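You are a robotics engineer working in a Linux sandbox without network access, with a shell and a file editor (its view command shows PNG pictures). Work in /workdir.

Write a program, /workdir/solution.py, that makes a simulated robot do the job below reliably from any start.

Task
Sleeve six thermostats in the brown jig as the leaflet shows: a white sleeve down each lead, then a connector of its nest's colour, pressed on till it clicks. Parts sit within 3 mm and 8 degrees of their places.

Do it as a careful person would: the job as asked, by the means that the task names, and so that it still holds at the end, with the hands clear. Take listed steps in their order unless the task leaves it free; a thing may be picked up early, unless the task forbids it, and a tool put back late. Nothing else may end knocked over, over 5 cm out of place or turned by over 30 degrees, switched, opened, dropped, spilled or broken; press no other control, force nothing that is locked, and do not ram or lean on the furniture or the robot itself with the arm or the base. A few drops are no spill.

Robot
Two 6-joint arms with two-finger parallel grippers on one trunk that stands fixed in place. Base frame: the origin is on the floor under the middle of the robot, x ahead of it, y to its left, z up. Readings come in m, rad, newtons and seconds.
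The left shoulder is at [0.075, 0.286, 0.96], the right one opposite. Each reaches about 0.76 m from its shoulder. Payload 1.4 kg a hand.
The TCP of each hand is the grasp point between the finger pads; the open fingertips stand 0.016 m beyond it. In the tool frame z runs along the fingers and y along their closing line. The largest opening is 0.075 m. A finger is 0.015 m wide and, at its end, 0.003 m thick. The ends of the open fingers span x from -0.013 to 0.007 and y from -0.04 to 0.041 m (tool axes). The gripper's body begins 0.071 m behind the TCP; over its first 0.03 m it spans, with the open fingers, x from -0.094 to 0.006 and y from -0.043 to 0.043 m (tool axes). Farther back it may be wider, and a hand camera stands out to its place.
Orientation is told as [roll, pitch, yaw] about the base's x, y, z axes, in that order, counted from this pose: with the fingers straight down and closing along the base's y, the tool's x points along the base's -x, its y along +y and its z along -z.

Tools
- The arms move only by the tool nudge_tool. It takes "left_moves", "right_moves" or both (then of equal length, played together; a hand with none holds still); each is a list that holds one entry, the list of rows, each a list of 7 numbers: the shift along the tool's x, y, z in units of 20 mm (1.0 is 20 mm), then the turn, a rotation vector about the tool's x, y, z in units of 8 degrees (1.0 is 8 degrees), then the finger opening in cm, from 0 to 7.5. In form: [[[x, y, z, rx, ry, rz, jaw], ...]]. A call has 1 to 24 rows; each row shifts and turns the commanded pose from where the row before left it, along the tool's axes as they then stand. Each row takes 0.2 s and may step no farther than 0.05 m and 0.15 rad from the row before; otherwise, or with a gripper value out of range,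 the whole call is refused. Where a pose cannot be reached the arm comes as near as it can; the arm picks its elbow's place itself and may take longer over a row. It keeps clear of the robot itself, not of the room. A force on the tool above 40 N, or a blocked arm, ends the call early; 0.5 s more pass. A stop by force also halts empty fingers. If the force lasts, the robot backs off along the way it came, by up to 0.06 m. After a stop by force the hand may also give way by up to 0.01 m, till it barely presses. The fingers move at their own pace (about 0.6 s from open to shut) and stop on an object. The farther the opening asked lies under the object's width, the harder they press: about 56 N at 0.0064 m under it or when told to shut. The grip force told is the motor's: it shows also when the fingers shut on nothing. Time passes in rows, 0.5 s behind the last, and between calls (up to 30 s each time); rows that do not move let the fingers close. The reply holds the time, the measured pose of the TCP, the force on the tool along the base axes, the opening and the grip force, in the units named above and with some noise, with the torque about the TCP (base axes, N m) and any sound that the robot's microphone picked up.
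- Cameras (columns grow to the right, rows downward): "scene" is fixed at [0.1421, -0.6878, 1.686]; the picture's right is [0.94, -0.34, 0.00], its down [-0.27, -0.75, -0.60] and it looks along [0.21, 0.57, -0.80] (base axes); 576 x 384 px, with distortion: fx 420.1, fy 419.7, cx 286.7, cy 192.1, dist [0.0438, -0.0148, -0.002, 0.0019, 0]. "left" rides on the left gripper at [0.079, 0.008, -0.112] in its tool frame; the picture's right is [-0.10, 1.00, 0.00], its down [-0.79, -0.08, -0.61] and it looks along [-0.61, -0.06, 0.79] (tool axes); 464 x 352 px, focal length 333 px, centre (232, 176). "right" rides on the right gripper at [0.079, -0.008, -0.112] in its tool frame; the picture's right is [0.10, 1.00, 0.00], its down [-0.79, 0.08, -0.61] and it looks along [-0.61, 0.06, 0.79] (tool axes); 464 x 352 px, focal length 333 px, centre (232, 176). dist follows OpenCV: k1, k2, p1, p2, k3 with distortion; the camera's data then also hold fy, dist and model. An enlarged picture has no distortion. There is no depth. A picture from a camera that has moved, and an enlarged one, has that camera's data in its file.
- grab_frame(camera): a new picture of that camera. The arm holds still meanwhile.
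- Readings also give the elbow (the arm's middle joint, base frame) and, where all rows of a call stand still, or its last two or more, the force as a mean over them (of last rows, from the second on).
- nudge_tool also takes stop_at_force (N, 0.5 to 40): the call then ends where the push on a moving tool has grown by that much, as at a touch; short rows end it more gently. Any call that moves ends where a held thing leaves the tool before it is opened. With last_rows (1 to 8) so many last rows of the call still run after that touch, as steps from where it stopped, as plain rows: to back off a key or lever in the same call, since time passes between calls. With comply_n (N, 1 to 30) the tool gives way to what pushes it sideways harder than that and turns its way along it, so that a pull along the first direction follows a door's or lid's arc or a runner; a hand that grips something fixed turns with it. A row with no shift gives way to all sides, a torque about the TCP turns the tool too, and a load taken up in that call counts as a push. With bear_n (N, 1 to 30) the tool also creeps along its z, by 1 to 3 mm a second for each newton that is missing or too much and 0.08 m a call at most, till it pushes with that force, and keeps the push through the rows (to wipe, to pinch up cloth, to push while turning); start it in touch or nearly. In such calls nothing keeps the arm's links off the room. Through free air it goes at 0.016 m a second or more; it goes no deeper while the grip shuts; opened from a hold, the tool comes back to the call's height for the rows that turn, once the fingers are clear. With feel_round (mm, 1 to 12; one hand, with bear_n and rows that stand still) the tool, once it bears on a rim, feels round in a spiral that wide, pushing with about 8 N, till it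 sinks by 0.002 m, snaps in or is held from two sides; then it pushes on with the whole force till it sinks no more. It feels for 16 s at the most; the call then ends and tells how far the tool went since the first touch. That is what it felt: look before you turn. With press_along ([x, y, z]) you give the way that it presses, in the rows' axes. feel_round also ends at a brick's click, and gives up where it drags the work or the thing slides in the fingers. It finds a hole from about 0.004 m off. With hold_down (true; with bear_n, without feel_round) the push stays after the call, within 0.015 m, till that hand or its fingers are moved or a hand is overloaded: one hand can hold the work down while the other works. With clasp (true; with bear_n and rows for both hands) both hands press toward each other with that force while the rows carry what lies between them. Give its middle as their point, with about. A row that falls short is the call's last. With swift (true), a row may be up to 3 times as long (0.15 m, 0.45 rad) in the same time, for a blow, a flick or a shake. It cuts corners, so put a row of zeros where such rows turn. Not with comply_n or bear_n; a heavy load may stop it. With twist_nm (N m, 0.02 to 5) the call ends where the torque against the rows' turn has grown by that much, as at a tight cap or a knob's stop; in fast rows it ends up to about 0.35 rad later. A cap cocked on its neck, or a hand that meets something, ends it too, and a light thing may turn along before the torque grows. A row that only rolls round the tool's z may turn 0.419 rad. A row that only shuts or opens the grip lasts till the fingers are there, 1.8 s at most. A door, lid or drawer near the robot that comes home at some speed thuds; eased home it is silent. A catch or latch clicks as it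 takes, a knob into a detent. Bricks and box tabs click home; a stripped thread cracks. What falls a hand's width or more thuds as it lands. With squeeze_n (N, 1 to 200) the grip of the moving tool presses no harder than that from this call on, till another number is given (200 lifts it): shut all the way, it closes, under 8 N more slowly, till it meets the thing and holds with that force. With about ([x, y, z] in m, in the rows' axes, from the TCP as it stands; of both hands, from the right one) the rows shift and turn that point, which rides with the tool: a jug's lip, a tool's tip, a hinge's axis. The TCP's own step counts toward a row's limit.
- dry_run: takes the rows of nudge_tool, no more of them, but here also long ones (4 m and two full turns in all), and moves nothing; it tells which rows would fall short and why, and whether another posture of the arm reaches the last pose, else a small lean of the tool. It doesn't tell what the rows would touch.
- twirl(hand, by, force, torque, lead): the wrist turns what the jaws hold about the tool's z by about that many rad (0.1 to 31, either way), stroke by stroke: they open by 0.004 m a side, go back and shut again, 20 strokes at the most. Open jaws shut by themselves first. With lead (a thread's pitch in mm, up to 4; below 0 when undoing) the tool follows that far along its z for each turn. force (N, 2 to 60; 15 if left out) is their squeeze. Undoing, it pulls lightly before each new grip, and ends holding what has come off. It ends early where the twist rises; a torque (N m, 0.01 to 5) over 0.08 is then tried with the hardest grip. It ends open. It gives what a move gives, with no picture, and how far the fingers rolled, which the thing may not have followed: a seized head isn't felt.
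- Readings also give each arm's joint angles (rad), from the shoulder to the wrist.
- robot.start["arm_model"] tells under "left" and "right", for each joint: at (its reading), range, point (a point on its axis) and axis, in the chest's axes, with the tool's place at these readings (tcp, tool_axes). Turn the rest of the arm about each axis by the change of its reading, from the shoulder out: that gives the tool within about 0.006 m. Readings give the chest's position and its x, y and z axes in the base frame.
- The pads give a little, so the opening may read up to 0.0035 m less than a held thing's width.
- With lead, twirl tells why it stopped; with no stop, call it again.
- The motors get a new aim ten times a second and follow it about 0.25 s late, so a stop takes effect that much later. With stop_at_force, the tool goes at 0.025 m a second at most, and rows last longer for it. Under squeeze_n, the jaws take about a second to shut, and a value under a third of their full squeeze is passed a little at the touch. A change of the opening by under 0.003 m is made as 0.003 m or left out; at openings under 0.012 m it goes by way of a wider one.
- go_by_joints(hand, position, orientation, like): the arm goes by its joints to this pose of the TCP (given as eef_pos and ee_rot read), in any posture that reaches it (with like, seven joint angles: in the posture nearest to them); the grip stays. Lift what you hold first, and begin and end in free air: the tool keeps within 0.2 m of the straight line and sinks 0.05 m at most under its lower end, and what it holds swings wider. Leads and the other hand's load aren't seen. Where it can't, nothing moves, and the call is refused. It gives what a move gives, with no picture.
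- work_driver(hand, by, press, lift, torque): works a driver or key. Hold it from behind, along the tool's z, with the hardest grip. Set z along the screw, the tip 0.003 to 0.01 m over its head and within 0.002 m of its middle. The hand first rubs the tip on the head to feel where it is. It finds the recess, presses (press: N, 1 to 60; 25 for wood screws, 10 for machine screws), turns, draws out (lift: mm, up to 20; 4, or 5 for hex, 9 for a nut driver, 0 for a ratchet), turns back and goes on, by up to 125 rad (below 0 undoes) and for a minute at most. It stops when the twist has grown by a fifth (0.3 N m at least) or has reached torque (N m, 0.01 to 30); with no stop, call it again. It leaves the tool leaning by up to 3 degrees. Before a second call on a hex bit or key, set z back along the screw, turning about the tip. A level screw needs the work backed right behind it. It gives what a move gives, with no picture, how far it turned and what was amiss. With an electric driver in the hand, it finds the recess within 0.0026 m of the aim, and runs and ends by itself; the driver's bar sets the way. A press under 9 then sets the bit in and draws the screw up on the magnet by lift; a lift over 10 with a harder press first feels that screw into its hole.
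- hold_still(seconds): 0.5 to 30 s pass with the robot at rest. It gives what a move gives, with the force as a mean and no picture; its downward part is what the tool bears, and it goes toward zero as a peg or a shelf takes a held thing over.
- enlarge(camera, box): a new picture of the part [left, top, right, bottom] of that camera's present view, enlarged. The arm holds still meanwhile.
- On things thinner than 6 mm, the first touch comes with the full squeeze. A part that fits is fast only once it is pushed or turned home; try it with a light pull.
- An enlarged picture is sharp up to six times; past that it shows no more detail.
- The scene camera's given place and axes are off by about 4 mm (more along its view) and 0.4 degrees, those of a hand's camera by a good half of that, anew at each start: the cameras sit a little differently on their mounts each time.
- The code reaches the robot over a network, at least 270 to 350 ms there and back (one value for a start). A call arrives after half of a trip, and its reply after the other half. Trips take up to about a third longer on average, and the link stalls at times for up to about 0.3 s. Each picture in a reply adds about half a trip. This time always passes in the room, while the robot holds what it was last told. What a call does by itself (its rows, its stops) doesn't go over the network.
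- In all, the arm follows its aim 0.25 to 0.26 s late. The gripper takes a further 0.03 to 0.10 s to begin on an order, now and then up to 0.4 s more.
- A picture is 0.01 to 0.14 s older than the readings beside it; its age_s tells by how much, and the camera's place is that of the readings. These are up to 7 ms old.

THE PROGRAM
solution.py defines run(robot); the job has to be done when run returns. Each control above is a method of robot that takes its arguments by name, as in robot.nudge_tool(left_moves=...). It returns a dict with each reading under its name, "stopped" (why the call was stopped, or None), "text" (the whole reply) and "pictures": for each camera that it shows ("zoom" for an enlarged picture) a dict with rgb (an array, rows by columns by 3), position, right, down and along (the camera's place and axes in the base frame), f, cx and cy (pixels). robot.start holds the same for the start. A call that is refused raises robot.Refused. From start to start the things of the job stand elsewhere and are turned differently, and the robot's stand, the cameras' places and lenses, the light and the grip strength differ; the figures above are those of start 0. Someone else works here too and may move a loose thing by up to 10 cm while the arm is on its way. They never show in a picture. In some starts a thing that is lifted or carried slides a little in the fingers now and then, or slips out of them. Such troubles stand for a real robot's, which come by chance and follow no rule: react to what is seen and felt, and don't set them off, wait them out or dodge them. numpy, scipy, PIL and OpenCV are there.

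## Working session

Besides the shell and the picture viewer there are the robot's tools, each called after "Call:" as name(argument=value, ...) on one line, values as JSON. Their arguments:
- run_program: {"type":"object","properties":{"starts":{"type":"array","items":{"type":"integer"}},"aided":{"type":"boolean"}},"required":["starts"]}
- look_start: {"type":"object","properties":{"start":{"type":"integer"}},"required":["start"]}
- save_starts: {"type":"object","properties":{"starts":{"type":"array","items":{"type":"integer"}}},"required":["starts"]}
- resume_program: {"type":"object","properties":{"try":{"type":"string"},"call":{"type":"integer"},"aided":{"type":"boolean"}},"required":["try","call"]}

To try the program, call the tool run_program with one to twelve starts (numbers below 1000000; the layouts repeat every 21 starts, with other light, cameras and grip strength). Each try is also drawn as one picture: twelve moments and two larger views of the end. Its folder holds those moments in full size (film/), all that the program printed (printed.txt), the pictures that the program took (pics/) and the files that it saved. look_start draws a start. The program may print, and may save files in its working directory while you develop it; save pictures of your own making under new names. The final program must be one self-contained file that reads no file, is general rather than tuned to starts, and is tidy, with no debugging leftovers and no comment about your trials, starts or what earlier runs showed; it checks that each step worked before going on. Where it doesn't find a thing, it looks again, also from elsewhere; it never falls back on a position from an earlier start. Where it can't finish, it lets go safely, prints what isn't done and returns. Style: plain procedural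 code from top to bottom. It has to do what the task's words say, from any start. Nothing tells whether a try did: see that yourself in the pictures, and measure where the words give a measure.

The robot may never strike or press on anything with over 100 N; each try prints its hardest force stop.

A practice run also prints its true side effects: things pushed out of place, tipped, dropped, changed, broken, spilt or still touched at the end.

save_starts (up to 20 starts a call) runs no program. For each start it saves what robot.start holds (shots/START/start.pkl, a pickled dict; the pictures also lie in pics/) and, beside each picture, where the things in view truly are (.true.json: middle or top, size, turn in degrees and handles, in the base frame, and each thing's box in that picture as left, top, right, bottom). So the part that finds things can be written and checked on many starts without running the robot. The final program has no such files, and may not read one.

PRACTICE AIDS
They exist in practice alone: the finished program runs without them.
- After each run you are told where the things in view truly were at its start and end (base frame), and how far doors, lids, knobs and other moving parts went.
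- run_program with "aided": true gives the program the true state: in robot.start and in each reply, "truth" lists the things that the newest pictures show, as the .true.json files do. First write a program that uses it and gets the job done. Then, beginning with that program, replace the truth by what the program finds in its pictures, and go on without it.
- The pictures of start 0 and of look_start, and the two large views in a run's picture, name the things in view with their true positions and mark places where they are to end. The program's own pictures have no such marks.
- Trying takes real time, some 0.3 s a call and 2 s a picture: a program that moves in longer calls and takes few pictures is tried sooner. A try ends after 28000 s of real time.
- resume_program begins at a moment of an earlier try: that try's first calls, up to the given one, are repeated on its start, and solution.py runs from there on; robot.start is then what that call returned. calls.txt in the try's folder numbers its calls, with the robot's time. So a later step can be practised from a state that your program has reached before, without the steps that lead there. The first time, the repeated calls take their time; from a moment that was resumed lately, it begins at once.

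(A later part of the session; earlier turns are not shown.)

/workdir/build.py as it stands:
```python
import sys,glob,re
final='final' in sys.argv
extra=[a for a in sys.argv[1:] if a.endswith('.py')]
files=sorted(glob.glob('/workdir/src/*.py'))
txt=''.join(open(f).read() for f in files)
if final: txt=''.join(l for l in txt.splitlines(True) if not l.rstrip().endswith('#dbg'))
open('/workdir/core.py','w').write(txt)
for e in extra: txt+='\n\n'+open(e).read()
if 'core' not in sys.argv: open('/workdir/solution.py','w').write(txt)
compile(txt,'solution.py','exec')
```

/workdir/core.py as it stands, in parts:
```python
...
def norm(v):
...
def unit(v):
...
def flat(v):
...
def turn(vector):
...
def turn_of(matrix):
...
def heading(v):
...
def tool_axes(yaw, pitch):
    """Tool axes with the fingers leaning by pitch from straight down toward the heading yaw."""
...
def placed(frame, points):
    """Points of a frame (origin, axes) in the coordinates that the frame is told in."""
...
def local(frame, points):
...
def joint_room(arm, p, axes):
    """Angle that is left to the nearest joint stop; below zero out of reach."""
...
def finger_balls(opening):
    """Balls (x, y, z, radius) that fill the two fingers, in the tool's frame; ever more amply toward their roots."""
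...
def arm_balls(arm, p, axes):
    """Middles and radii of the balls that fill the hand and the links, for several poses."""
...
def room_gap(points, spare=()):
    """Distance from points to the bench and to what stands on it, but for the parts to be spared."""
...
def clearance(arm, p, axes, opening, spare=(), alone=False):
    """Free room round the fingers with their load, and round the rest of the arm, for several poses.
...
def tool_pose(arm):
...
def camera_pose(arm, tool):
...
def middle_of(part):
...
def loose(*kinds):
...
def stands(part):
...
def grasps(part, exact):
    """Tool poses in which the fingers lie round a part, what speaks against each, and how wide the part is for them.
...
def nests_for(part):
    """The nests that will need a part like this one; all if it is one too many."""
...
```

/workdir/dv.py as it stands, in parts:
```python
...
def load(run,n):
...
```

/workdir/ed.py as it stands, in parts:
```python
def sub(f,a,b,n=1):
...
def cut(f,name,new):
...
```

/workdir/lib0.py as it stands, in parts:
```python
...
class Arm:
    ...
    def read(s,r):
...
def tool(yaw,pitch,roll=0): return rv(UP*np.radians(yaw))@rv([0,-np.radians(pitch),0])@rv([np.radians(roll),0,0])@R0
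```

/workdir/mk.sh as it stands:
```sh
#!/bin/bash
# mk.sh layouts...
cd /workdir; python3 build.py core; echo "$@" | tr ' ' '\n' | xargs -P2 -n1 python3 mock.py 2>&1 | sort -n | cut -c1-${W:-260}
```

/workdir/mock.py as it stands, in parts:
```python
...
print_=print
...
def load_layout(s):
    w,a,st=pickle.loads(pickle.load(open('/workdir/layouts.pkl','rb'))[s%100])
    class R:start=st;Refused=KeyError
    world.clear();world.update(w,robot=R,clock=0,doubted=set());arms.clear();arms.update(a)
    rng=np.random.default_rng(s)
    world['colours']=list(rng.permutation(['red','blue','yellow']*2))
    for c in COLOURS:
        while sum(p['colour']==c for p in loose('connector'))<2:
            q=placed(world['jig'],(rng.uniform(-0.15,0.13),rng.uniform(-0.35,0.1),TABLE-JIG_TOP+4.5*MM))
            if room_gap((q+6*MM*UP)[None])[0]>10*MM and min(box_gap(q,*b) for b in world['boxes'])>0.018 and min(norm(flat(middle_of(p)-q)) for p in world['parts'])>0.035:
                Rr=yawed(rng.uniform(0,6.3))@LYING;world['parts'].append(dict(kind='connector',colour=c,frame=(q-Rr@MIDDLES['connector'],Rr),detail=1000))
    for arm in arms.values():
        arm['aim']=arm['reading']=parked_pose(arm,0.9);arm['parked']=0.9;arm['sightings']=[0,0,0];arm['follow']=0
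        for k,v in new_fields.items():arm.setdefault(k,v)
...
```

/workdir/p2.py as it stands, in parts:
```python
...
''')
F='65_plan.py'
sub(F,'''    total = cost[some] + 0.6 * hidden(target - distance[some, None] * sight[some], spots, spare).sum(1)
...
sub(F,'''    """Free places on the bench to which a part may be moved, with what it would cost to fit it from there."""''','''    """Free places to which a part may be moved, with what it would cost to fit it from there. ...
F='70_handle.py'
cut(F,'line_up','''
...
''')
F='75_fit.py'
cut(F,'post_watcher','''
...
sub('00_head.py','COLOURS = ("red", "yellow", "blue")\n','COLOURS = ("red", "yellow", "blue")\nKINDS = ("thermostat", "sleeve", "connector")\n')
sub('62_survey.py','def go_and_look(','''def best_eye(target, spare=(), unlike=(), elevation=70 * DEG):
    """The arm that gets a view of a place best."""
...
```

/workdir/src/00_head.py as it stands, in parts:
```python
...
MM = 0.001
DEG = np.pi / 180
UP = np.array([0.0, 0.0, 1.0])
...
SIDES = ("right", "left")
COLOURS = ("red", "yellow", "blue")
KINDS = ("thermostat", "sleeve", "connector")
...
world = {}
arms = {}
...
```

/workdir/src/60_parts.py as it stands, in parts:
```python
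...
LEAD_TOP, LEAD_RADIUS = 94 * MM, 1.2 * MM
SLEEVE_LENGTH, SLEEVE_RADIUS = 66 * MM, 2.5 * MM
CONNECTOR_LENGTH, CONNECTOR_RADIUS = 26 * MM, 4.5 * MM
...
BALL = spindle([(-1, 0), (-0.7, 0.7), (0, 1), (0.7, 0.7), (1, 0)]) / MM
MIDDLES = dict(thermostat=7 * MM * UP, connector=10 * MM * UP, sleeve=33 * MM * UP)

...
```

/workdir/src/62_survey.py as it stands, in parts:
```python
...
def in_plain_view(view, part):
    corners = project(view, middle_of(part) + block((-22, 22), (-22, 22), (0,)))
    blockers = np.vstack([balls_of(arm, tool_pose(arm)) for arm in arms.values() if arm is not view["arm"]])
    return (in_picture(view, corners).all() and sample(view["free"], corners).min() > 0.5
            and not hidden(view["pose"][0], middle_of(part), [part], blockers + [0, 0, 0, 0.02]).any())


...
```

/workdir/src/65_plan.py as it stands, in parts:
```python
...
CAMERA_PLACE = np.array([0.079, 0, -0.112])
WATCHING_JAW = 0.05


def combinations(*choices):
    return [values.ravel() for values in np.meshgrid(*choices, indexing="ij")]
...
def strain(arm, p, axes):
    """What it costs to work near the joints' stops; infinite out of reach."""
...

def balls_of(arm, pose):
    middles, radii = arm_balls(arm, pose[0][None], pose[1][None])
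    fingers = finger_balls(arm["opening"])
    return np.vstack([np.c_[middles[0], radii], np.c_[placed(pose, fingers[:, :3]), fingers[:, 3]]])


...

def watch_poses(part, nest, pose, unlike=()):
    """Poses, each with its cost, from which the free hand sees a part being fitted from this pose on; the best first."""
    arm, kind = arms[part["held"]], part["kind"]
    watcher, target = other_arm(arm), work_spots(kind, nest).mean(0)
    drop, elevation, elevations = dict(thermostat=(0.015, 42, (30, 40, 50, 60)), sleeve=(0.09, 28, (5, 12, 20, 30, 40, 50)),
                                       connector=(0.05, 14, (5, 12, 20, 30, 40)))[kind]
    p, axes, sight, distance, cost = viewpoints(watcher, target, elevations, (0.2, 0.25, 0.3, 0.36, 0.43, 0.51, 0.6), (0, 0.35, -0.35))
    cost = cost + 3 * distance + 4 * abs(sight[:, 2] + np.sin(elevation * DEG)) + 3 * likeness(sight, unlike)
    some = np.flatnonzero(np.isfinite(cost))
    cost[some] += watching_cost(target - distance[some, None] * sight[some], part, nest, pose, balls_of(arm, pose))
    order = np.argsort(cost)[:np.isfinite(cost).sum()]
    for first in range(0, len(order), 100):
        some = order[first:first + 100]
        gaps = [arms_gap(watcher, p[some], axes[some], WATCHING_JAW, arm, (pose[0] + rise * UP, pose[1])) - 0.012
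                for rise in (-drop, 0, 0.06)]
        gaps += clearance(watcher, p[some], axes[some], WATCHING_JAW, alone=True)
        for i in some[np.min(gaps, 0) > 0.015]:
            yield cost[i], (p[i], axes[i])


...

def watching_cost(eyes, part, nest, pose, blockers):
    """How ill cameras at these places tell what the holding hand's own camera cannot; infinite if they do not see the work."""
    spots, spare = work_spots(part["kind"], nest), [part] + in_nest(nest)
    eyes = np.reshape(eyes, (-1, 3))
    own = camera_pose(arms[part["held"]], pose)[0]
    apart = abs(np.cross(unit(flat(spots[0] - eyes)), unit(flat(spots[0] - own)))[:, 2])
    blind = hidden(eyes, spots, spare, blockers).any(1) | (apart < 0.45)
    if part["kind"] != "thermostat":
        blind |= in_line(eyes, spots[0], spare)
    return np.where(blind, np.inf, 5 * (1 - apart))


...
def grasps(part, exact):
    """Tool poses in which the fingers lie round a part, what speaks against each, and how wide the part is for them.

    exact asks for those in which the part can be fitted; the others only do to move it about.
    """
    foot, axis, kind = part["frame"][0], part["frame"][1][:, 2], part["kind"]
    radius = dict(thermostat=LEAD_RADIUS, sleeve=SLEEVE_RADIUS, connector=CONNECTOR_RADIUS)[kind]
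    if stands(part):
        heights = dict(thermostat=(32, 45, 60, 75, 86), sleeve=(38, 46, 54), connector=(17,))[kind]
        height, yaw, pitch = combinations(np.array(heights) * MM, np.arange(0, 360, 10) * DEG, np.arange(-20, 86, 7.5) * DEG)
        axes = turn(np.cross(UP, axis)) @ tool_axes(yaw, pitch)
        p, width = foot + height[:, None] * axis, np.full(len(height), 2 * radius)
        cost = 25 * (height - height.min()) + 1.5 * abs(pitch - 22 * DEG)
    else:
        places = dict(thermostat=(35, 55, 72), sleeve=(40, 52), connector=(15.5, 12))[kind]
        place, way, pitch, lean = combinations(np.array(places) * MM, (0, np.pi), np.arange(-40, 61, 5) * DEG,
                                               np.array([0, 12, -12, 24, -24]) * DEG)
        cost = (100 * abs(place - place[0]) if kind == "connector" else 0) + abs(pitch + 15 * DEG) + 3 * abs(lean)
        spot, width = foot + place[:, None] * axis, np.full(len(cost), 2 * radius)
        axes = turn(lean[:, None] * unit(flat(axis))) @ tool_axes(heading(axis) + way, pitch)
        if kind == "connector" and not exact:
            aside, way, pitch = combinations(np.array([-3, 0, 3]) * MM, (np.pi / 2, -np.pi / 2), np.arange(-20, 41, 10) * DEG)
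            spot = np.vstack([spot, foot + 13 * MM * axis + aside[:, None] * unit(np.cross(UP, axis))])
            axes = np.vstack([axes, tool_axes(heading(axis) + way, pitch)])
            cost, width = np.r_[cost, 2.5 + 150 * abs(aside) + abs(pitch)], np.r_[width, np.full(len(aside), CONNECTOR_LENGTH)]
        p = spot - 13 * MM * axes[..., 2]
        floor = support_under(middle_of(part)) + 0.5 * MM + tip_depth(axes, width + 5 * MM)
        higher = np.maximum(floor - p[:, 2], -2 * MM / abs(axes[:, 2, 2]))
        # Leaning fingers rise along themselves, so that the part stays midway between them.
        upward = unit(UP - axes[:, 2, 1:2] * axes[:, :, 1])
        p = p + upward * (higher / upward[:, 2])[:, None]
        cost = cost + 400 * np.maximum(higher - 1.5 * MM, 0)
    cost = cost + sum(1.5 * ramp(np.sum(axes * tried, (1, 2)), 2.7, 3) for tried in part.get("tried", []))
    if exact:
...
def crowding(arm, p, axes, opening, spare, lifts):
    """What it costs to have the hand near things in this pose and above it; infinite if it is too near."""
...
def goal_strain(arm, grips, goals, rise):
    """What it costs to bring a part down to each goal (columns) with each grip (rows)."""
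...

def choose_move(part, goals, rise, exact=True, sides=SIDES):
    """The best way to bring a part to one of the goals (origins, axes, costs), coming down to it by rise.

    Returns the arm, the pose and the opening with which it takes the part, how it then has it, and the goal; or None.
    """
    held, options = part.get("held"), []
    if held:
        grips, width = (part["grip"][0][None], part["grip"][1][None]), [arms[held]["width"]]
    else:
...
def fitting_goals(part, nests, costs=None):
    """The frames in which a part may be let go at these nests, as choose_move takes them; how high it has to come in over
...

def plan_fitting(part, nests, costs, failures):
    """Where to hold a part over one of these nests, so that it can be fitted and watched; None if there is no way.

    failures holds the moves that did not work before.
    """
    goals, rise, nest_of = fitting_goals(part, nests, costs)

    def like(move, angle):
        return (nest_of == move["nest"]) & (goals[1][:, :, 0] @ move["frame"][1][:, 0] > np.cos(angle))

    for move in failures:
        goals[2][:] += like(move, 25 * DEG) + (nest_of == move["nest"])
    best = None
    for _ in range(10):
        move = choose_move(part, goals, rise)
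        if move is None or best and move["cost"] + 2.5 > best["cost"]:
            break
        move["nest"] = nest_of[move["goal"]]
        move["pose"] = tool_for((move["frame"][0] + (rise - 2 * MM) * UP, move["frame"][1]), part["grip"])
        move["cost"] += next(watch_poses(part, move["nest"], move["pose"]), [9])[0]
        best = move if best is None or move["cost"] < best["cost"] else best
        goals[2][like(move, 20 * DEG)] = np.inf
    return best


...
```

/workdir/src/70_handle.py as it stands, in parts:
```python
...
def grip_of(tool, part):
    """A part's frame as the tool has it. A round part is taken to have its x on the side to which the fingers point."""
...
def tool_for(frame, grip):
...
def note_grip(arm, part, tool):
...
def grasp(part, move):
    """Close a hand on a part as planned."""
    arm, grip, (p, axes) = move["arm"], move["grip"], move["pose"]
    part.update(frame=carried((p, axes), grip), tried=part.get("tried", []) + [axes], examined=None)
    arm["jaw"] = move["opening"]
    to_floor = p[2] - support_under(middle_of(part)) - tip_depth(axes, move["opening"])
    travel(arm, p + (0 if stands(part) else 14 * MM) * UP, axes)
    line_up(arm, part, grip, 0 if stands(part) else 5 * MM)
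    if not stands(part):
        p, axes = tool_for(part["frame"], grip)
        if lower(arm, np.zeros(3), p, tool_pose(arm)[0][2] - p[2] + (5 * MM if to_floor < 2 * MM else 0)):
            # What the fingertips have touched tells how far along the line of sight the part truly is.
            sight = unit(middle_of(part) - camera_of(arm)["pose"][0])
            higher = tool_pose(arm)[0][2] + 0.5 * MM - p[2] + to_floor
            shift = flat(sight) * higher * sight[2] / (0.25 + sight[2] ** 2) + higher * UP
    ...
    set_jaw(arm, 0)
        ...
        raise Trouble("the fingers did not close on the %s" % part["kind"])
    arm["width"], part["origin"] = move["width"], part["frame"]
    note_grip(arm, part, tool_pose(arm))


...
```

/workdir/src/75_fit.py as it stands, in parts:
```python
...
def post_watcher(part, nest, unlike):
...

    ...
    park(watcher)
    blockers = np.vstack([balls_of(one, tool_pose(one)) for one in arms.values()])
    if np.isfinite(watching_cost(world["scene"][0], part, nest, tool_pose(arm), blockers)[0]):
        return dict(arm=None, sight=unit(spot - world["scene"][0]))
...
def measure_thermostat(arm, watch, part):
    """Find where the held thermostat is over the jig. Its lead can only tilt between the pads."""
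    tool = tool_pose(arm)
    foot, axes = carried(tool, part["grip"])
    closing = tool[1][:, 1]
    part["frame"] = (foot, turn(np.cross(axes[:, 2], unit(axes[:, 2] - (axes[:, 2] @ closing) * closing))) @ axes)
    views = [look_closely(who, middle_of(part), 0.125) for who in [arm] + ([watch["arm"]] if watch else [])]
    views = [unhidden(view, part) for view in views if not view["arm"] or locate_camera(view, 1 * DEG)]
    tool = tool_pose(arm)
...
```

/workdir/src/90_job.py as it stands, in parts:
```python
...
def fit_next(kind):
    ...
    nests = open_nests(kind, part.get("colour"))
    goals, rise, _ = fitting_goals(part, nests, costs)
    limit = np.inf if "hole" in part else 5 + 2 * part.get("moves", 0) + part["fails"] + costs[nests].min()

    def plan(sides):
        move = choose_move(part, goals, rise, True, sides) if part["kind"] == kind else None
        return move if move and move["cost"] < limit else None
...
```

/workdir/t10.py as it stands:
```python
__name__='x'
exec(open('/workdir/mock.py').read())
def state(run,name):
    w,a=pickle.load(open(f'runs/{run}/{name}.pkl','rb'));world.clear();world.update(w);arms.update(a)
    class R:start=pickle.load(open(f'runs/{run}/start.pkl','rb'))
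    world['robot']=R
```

```bash
cd /workdir && ./mk.sh 2 3 7 8 9 10 11 12 13 14 15 16 17 18 19
```

```text
2 nests 333333 t 1407 cpu 40 aside 1 reach 0 amiss 0 {}
3 nests 333333 t 1454 cpu 43 aside 3 reach 0 amiss 0 {}
7 nests 323333 t 1561 cpu 86 aside 5 reach 0 amiss 0 {}
8 nests 333333 t 1443 cpu 45 aside 3 reach 0 amiss 0 {}
9 nests 333333 t 1501 cpu 44 aside 3 reach 0 amiss 0 {}
10 nests 333303 t 1396 cpu 99 aside 2 reach 0 amiss 0 {}
11 nests 333332 t 1848 cpu 61 aside 8 reach 0 amiss 0 {'in fit: no second camera can see the lead': 28, 'the connector could not be fitted': 7}
12 nests 333333 t 1586 cpu 50 aside 5 reach 0 amiss 0 {}
13 nests 333333 t 1537 cpu 58 aside 5 reach 0 amiss 0 {}
14 nests 333333 t 1653 cpu 56 aside 6 reach 0 amiss 0 {}
15 nests 333333 t 1390 cpu 44 aside 2 reach 0 amiss 0 {}
16 nests 333033 t 1338 cpu 47 aside 2 reach 0 amiss 0 {}
17 nests 333323 t 1425 cpu 85 aside 2 reach 0 amiss 0 {}
18 nests 333333 t 1521 cpu 47 aside 3 reach 0 amiss 0 {}
19 nests 333333 t 1450 cpu 50 aside 2 reach 0 amiss 0 {}
```

```bash
cd /workdir && cat > t13.py <<'E'
exec(open('/workdir/t10.py').read())
for s in map(int,sys.argv[1:]):
    load_layout(s);w,a=pickle.load(open(f'mocklog/{s}.pkl','rb'));world.update(w);arms.update(a)
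    print_(s,'jig',world['jig'][0],'holder',local(world['jig'],world['holder'][0])*1000,'leaflet',local(world['jig'],world['screens'][1][0][0])*1000)
    for p in loose(*KINDS):
        print_('  ',p['kind'],p.get('colour'),middle_of(p)*1000,local(world['jig'],middle_of(p))*1000,np.round(heading(p['frame'][1][:,2 if not stands(p) else 0])/DEG),p.get('fails'),p.get('moves'),p.get('hitches'),nests_for(p))
        if 'hole' in p:continue
        P,A,c,w=grasps(p,False)
        for arm in arms.values():
            r=joint_room(arm,P,A);ok=np.flatnonzero(r>0.06)
            n,f=clearance(arm,P[ok]+2*MM*UP,A[ok],0.014,[p],True) if len(ok) else (np.zeros(1),np.zeros(1))
            print_('     ',arm['side'],len(P),'reach',len(ok),'best room %.2f'%r.max(),'near ok',(n>1.2*MM).sum(),'far ok',(f>4*MM).sum(),'both',((n>1.2*MM)&(f>4*MM)).sum(),'%.1f'%(f.max()*1000))
E
python3 t13.py 7 10 11 16 17; grep -E "TAKE conn|FIT conn" mocklog/11.txt | tail -10 | cut -c1-110
```

```text
7 jig [ 0.38 -0.32  0.75] holder [  25.13 -248.66    6.  ] leaflet [189.3   15.97 -14.  ]
   connector yellow [ 164.24 -405.93  744.5 ] [ -86.94 -214.93   -9.5 ] -45.0 7 None 0 [1]
      right 462 reach 168 best room 0.81 near ok 0 far ok 4 both 0 10.2
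      left 462 reach 4 best room 0.25 near ok 0 far ok 0 both 0 -63.3
10 jig [ 0.49 -0.    0.75] holder [  24. -206.    6.] leaflet [222.43  -3.28 -14.  ]
   sleeve None [ 575.72 -252.96  777.  ] [  90. -248.   23.] 0.0 None None None [4]
   thermostat yellow [498. 419. 747.] [ 12.28 423.96  -7.  ] 83.0 7 None None [4]
      right 2700 reach 0 best room -0.89 near ok 0 far ok 0 both 0 0.0
      left 2700 reach 1380 best room 1.29 near ok 559 far ok 965 both 419 91.0
   connector yellow [518.12 -50.87 745.  ] [ 32.41 -45.91  -9.  ] 73.0 1 None 0 [4]
      right 462 reach 115 best room 1.24 near ok 1 far ok 12 both 1 13.7
      left 462 reach 106 best room 1.00 near ok 0 far ok 0 both 0 -3.0
11 jig [ 0.34 -0.34  0.75] holder [  34.15 -251.11    6.  ] leaflet [248.15 -42.25 -14.  ]
   connector red [ 425.93 -402.92  747.5 ] [105.   20.   -6.5] -120.0 7 7 1 [5]
      right 462 reach 363 best room 1.08 near ok 349 far ok 290 both 284 74.7
      left 462 reach 0 best room -1.08 near ok 0 far ok 0 both 0 0.0
16 jig [ 0.48 -0.09  0.75] holder [  32.44 -262.96    6.  ] leaflet [178.71  91.42 -14.  ]
   sleeve None [ 581. -397.  777.] [  98.44 -304.96   23.  ] 0.0 None None None [3]
   connector blue [297.56 -27.04 747.5 ] [-185.    65.    -6.5] 60.0 None 1 2 [3]
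      right 462 reach 212 best room 1.12 near ok 212 far ok 176 both 176 80.1
      left 462 reach 320 best room 1.14 near ok 308 far ok 260 both 256 79.1
17 jig [ 0.41 -0.28  0.75] holder [  29.95 -249.92    6.  ] leaflet [181.91   3.76 -14.  ]
   connector yellow [ 140.48 -339.75  744.5 ] [-145.72 -235.68   -9.5 ] -142.0 7 None 0 [4]
      right 462 reach 196 best room 0.72 near ok 0 far ok 0 both 0 2.5
      left 462 reach 36 best room 0.63 near ok 0 far ok 0 both 0 -19.1
1536.8 TAKE connector red right cost 0.26 pitch -30.0 grip [-9.86  0.   22.  ] 20.0
1556.0 FIT connector 5 9.0 60.0
1565.7 FIT connector 5 10.0 60.0
1568.3 FIT connector 5 11.0 60.0
1570.9 FIT connector 5 12.0 60.0
1603.3 TAKE connector red right cost 0.26 pitch -30.0 grip [-9.86  0.   22.  ] 20.0
1622.5 FIT connector 5 9.0 60.0
1632.2 FIT connector 5 10.0 60.0
1634.8 FIT connector 5 11.0 60.0
1637.4 FIT connector 5 12.0 60.0
```

```bash
cd /workdir && cat > p3.py <<'E'
exec(open('ed.py').read())
F='65_plan.py'
cut(F,'choose_move','''
def free_grasps(arm, part, p, axes, cost, width):
    """The numbers of the cheapest grasps that have room for the hand, a few hundred at most."""
    order, free = np.argsort(cost)[:np.isfinite(cost).sum()], []
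    for first in range(0, len(order), 200):
        for size in np.unique(width) if len(free) < 150 else []:
            some = order[first:first + 200][width[order[first:first + 200]] == size]
            if len(some):
                near, far = clearance(arm, p[some] + 2 * MM * UP, axes[some], size + SLACKS[stands(part)][-1][0], [part], True)
                free += list(some[(near > 1.2 * MM) & (far > 4 * MM)])
    return np.array(free, int)


def choose_move(part, goals, rise, exact=True, sides=SIDES, judge=None):
    """The best way to bring a part to one of the goals (origins, axes, costs), coming down to it by rise.

    judge(arm, pose, number) may add a cost for coming in to a goal in a pose. Returns the arm, the pose and the opening
    with which it takes the part, how it then has it, and the goal; or None.
    """
    held, options = part.get("held"), []
    if held:
        grips, width = (part["grip"][0][None], part["grip"][1][None]), [arms[held]["width"]]
    else:
        p, axes, cost, width = grasps(part, exact)
        grips = grip_of((p, axes), part)
    for side in [held] if held else sides:
        start, some = np.zeros(1), np.zeros(1, int)
        if not held:
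            start = cost + strain(arms[side], p, axes) + strain(arms[side], p + 0.025 * UP, axes)
            if len(goals[2]) < 10:
                start[np.isinf(goal_strain(arms[side], grips, goals, rise).min(1))] = np.inf
            some = free_grasps(arms[side], part, p, axes, start, width)
        if len(some):
            total = start[some, None] + goal_strain(arms[side], (grips[0][some], grips[1][some]), goals, rise)
            options += [(total[i, j], side, some[i], j) for i, j in np.argwhere(np.isfinite(total))]
    best, takes, misses, checks = (np.inf, None), {}, {}, 0
    for total, side, i, j in sorted(options):
        if total >= best[0] or checks > (250 if best[0] < total + 3 else 1200):
            break
        if misses.get((side, i), 0) > (400 if held else 15):
            continue
        arm, grip = dict(arms[side], load=None), (grips[0][i], grips[1][i])
        if (side, i) not in takes:
            checks += 1
            takes[side, i] = (0, 0) if held else min(
                (crowding(arm, p[i], axes[i], width[i] + slack, [part], (2, 6, 25, 55, 90)) + extra, width[i] + slack)
                for slack, extra in SLACKS[stands(part)])
        total += takes[side, i][0]
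        if total < best[0]:
            checks += 1
            there = tool_for((goals[0][j], goals[1][j]), grip)
            total += crowding(arm, *there, max(width[i] + 0.009, 0.016), [part], (2, 6, 30, 60, 90))
            over = (there[0] + (rise - 2 * MM) * UP, there[1])
            total += judge(arms[side], over, j) if judge and total < best[0] else 0
            misses[side, i] = misses.get((side, i), 0) + 1
            if total < best[0]:
                best = (total, dict(arm=arms[side], grip=grip, opening=takes[side, i][1], width=width[i], cost=total, goal=j,
                                    frame=(goals[0][j], goals[1][j]), over=over, pose=None if held else (p[i], axes[i])))
    return best[1]
''')
sub(F,'WATCHING_JAW = 0.05\n','''WATCHING_JAW = 0.05
# How much wider than a part the fingers may open for it, with the cost of that, by whether the part stands.
SLACKS = {True: ((20 * MM, 0), (14 * MM, 1)), False: ((11 * MM, 0), (5 * MM, 0.7))}
''')
cut(F,'plan_fitting','''
def plan_fitting(part, nests, costs, failures=(), sides=SIDES):
    """The best way to bring a part to one of these nests so that it can be fitted and watched; None if there is none.

    failures holds the moves that did not work before.
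    """
    goals, rise, nest_of = fitting_goals(part, nests, costs)
    judged = []

    def like(arm, pose, nest, move, angle):
        return move["arm"] is arm and move["nest"] == nest and norm(turn_of(pose[1] @ move["over"][1].T)) < angle

    def judge(arm, pose, number):
        nest = nest_of[number]
        known = [move["cost"] for move in judged if like(arm, pose, nest, move, 16 * DEG)]
        if not known:
            known = [next(watch_poses(arm, part, nest, pose), [10])[0] if len(judged) < 40 else 10]
            judged.append(dict(arm=arm, nest=nest, over=pose, cost=known[0]))
        return max(known[0] - 3, 0) + sum((move["nest"] == nest) + like(arm, pose, nest, move, 25 * DEG) for move in failures)

    move = choose_move(part, goals, rise, True, sides, judge)
    return move and dict(move, nest=nest_of[move["goal"]])
''')
sub(F,'def watching_cost(eyes, part, nest, pose, blockers):','def watching_cost(eyes, arm, part, nest, pose, blockers):')
sub(F,'own = camera_pose(arms[part["held"]], pose)[0]','own = camera_pose(arm, pose)[0]')
sub(F,'def watch_poses(part, nest, pose, unlike=()):','def watch_poses(arm, part, nest, pose, unlike=()):')
sub(F,'''    """Poses, each with its cost, from which the free hand sees a part being fitted from this pose on; the best first."""
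    arm, kind = arms[part["held"]], part["kind"]
''','''    """Poses, each with its cost, from which the other hand sees this one fit a part from this pose on; the best first."""
    kind = part["kind"]
''')
sub(F,'sight[some], part, nest, pose, balls_of(arm, pose))','sight[some], arm, part, nest, pose, balls_of(arm, pose, WIDTHS[kind]))')
sub(F,'''def balls_of(arm, pose):
    middles, radii = arm_balls(arm, pose[0][None], pose[1][None])
    fingers = finger_balls(arm["opening"])''','''def balls_of(arm, pose, opening):
    middles, radii = arm_balls(arm, pose[0][None], pose[1][None])
    fingers = finger_balls(opening)''')
sub(F,'''    radius = dict(thermostat=LEAD_RADIUS, sleeve=SLEEVE_RADIUS, connector=CONNECTOR_RADIUS)[kind]
''','')
sub(F,'np.full(len(height), 2 * radius)','np.full(len(height), WIDTHS[kind])')
sub(F,'''        places = dict(thermostat=(35, 55, 72), sleeve=(40, 52), connector=(15.5, 12))[kind]
        place, way, pitch, lean = combinations(np.array(places) * MM, (0, np.pi), np.arange(-40, 61, 5) * DEG,
                                               np.array([0, 12, -12, 24, -24]) * DEG)
        cost = (100 * abs(place - place[0]) if kind == "connector" else 0) + abs(pitch + 15 * DEG) + 3 * abs(lean)
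        spot, width = foot + place[:, None] * axis, np.full(len(cost), 2 * radius)
        axes = turn(lean[:, None] * unit(flat(axis))) @ tool_axes(heading(axis) + way, pitch)
        if kind == "connector" and not exact:
            aside, way, pitch = combinations(np.array([-3, 0, 3]) * MM, (np.pi / 2, -np.pi / 2), np.arange(-20, 41, 10) * DEG)
            spot = np.vstack([spot, foot + 13 * MM * axis + aside[:, None] * unit(np.cross(UP, axis))])
            axes = np.vstack([axes, tool_axes(heading(axis) + way, pitch)])
            cost, width = np.r_[cost, 2.5 + 150 * abs(aside) + abs(pitch)], np.r_[width, np.full(len(aside), CONNECTOR_LENGTH)]
''','''        any_how, across = kind == "connector" and not exact, unit(np.cross(UP, axis))
        places = dict(thermostat=(35, 55, 72), sleeve=(40, 52), connector=(15.5, 12) + (6, 19) * any_how)[kind]
        # Fingers that come down off centre roll a connector away from a wall.
        place, way, pitch, lean, aside = combinations(np.array(places) * MM, (0, np.pi), np.arange(-45, 61, 7.5) * DEG,
                                                      np.array([0, 12, -12, 24, -24]) * DEG,
                                                      np.array((0,) + (2, -2, 4.5, -4.5) * any_how) * MM)
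        cost = 100 * abs(place - place[0]) * (kind == "connector") + abs(pitch + 15 * DEG) + 3 * abs(lean) + 700 * abs(aside)
        spot, width = foot + np.outer(place, axis) + np.outer(aside, across), np.full(len(cost), WIDTHS[kind])
        axes = turn(lean[:, None] * unit(flat(axis))) @ tool_axes(heading(axis) + way, pitch)
        if any_how:
            aside, way, pitch = combinations(np.arange(-4, 5, 2) * MM, (np.pi / 2, -np.pi / 2), np.arange(-30, 41, 10) * DEG)
            spot = np.vstack([spot, foot + CONNECTOR_LENGTH / 2 * axis + np.outer(aside, across)])
            axes = np.vstack([axes, tool_axes(heading(axis) + way, pitch)])
            cost, width = np.r_[cost, 2.5 + 200 * abs(aside) + abs(pitch)], np.r_[width, np.full(len(aside), CONNECTOR_LENGTH)]
''')
sub('60_parts.py','MIDDLES = dict(','WIDTHS = dict(thermostat=2 * LEAD_RADIUS, sleeve=2 * SLEEVE_RADIUS, connector=2 * CONNECTOR_RADIUS)\nMIDDLES = dict(')
sub('62_survey.py','balls_of(arm, tool_pose(arm))','balls_of(arm, tool_pose(arm), arm["opening"])')
F='75_fit.py'
sub(F,'balls_of(one, tool_pose(one))','balls_of(one, tool_pose(one), one["opening"])')
sub(F,'watch_poses(part, nest,','watch_poses(arm, part, nest,')
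sub(F,'watching_cost(world["scene"][0], part,','watching_cost(world["scene"][0], arm, part,')
sub(F,'move["pose"]','move["over"]',0)
F='70_handle.py'
sub(F,'''    arm["width"], part["origin"] = move["width"], part["frame"]
    note_grip(arm, part, tool_pose(arm))
''','''    tool = tool_pose(arm)
    between = placed(part["frame"], CONNECTOR_LENGTH / 2 * UP) if move["width"] == CONNECTOR_LENGTH else part["frame"][0]
    part["frame"] = (part["frame"][0] - local(tool, between)[1] * tool[1][:, 1], part["frame"][1])
    arm["width"], part["origin"] = move["width"], part["frame"]
    note_grip(arm, part, tool)
''')
sub(F,'''    between = placed(part["frame"], CONNECTOR_LENGTH / 2 * UP) if move["width"] == CONNECTOR_LENGTH else part["frame"][0]
''','''    between = placed(part["frame"], local(part["frame"], tool[0])[2] * UP if move["width"] < CONNECTOR_LENGTH else 13 * MM * UP)
''')
F='90_job.py'
sub(F,'''    goals, rise, _ = fitting_goals(part, nests, costs)
    limit''','''    limit''')
sub(F,'move = choose_move(part, goals, rise, True, sides) if','move = plan_fitting(part, nests, costs, sides=sides) if')
t=open('mock.py').read()
t=t.replace("if room_gap((q+6*MM*UP)[None])[0]>10*MM and","if q[0]>0.24 and room_gap((q+6*MM*UP)[None])[0]>10*MM and")
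t=t.replace("    for c in COLOURS:\n","    if len(loose('thermostat'))<6:world['parts'].append(dict(kind='thermostat',colour='yellow',frame=(placed(world['jig'],(-0.12,0.3,-0.014)),np.eye(3)),detail=1000))\n    for c in COLOURS:\n")
open('mock.py','w').write(t)
E
python3 p3.py && ./mk.sh 7 10 11 16 17 1
```

```text
1 nests 333333 t 1529 cpu 62 aside 4 reach 0 amiss 0 {}
7 nests 333333 t 1568 cpu 60 aside 5 reach 0 amiss 0 {}
10 nests 333333 t 1604 cpu 71 aside 6 reach 0 amiss 0 {}
11 nests 333333 t 1301 cpu 45 aside 1 reach 0 amiss 0 {}
16 nests 333333 t 1446 cpu 60 aside 2 reach 0 amiss 0 {}
17 nests 333333 t 1439 cpu 55 aside 4 reach 0 amiss 0 {}
```

```bash
cd /workdir && python3 build.py x0.py x1.py
```

```text
(no output)
```

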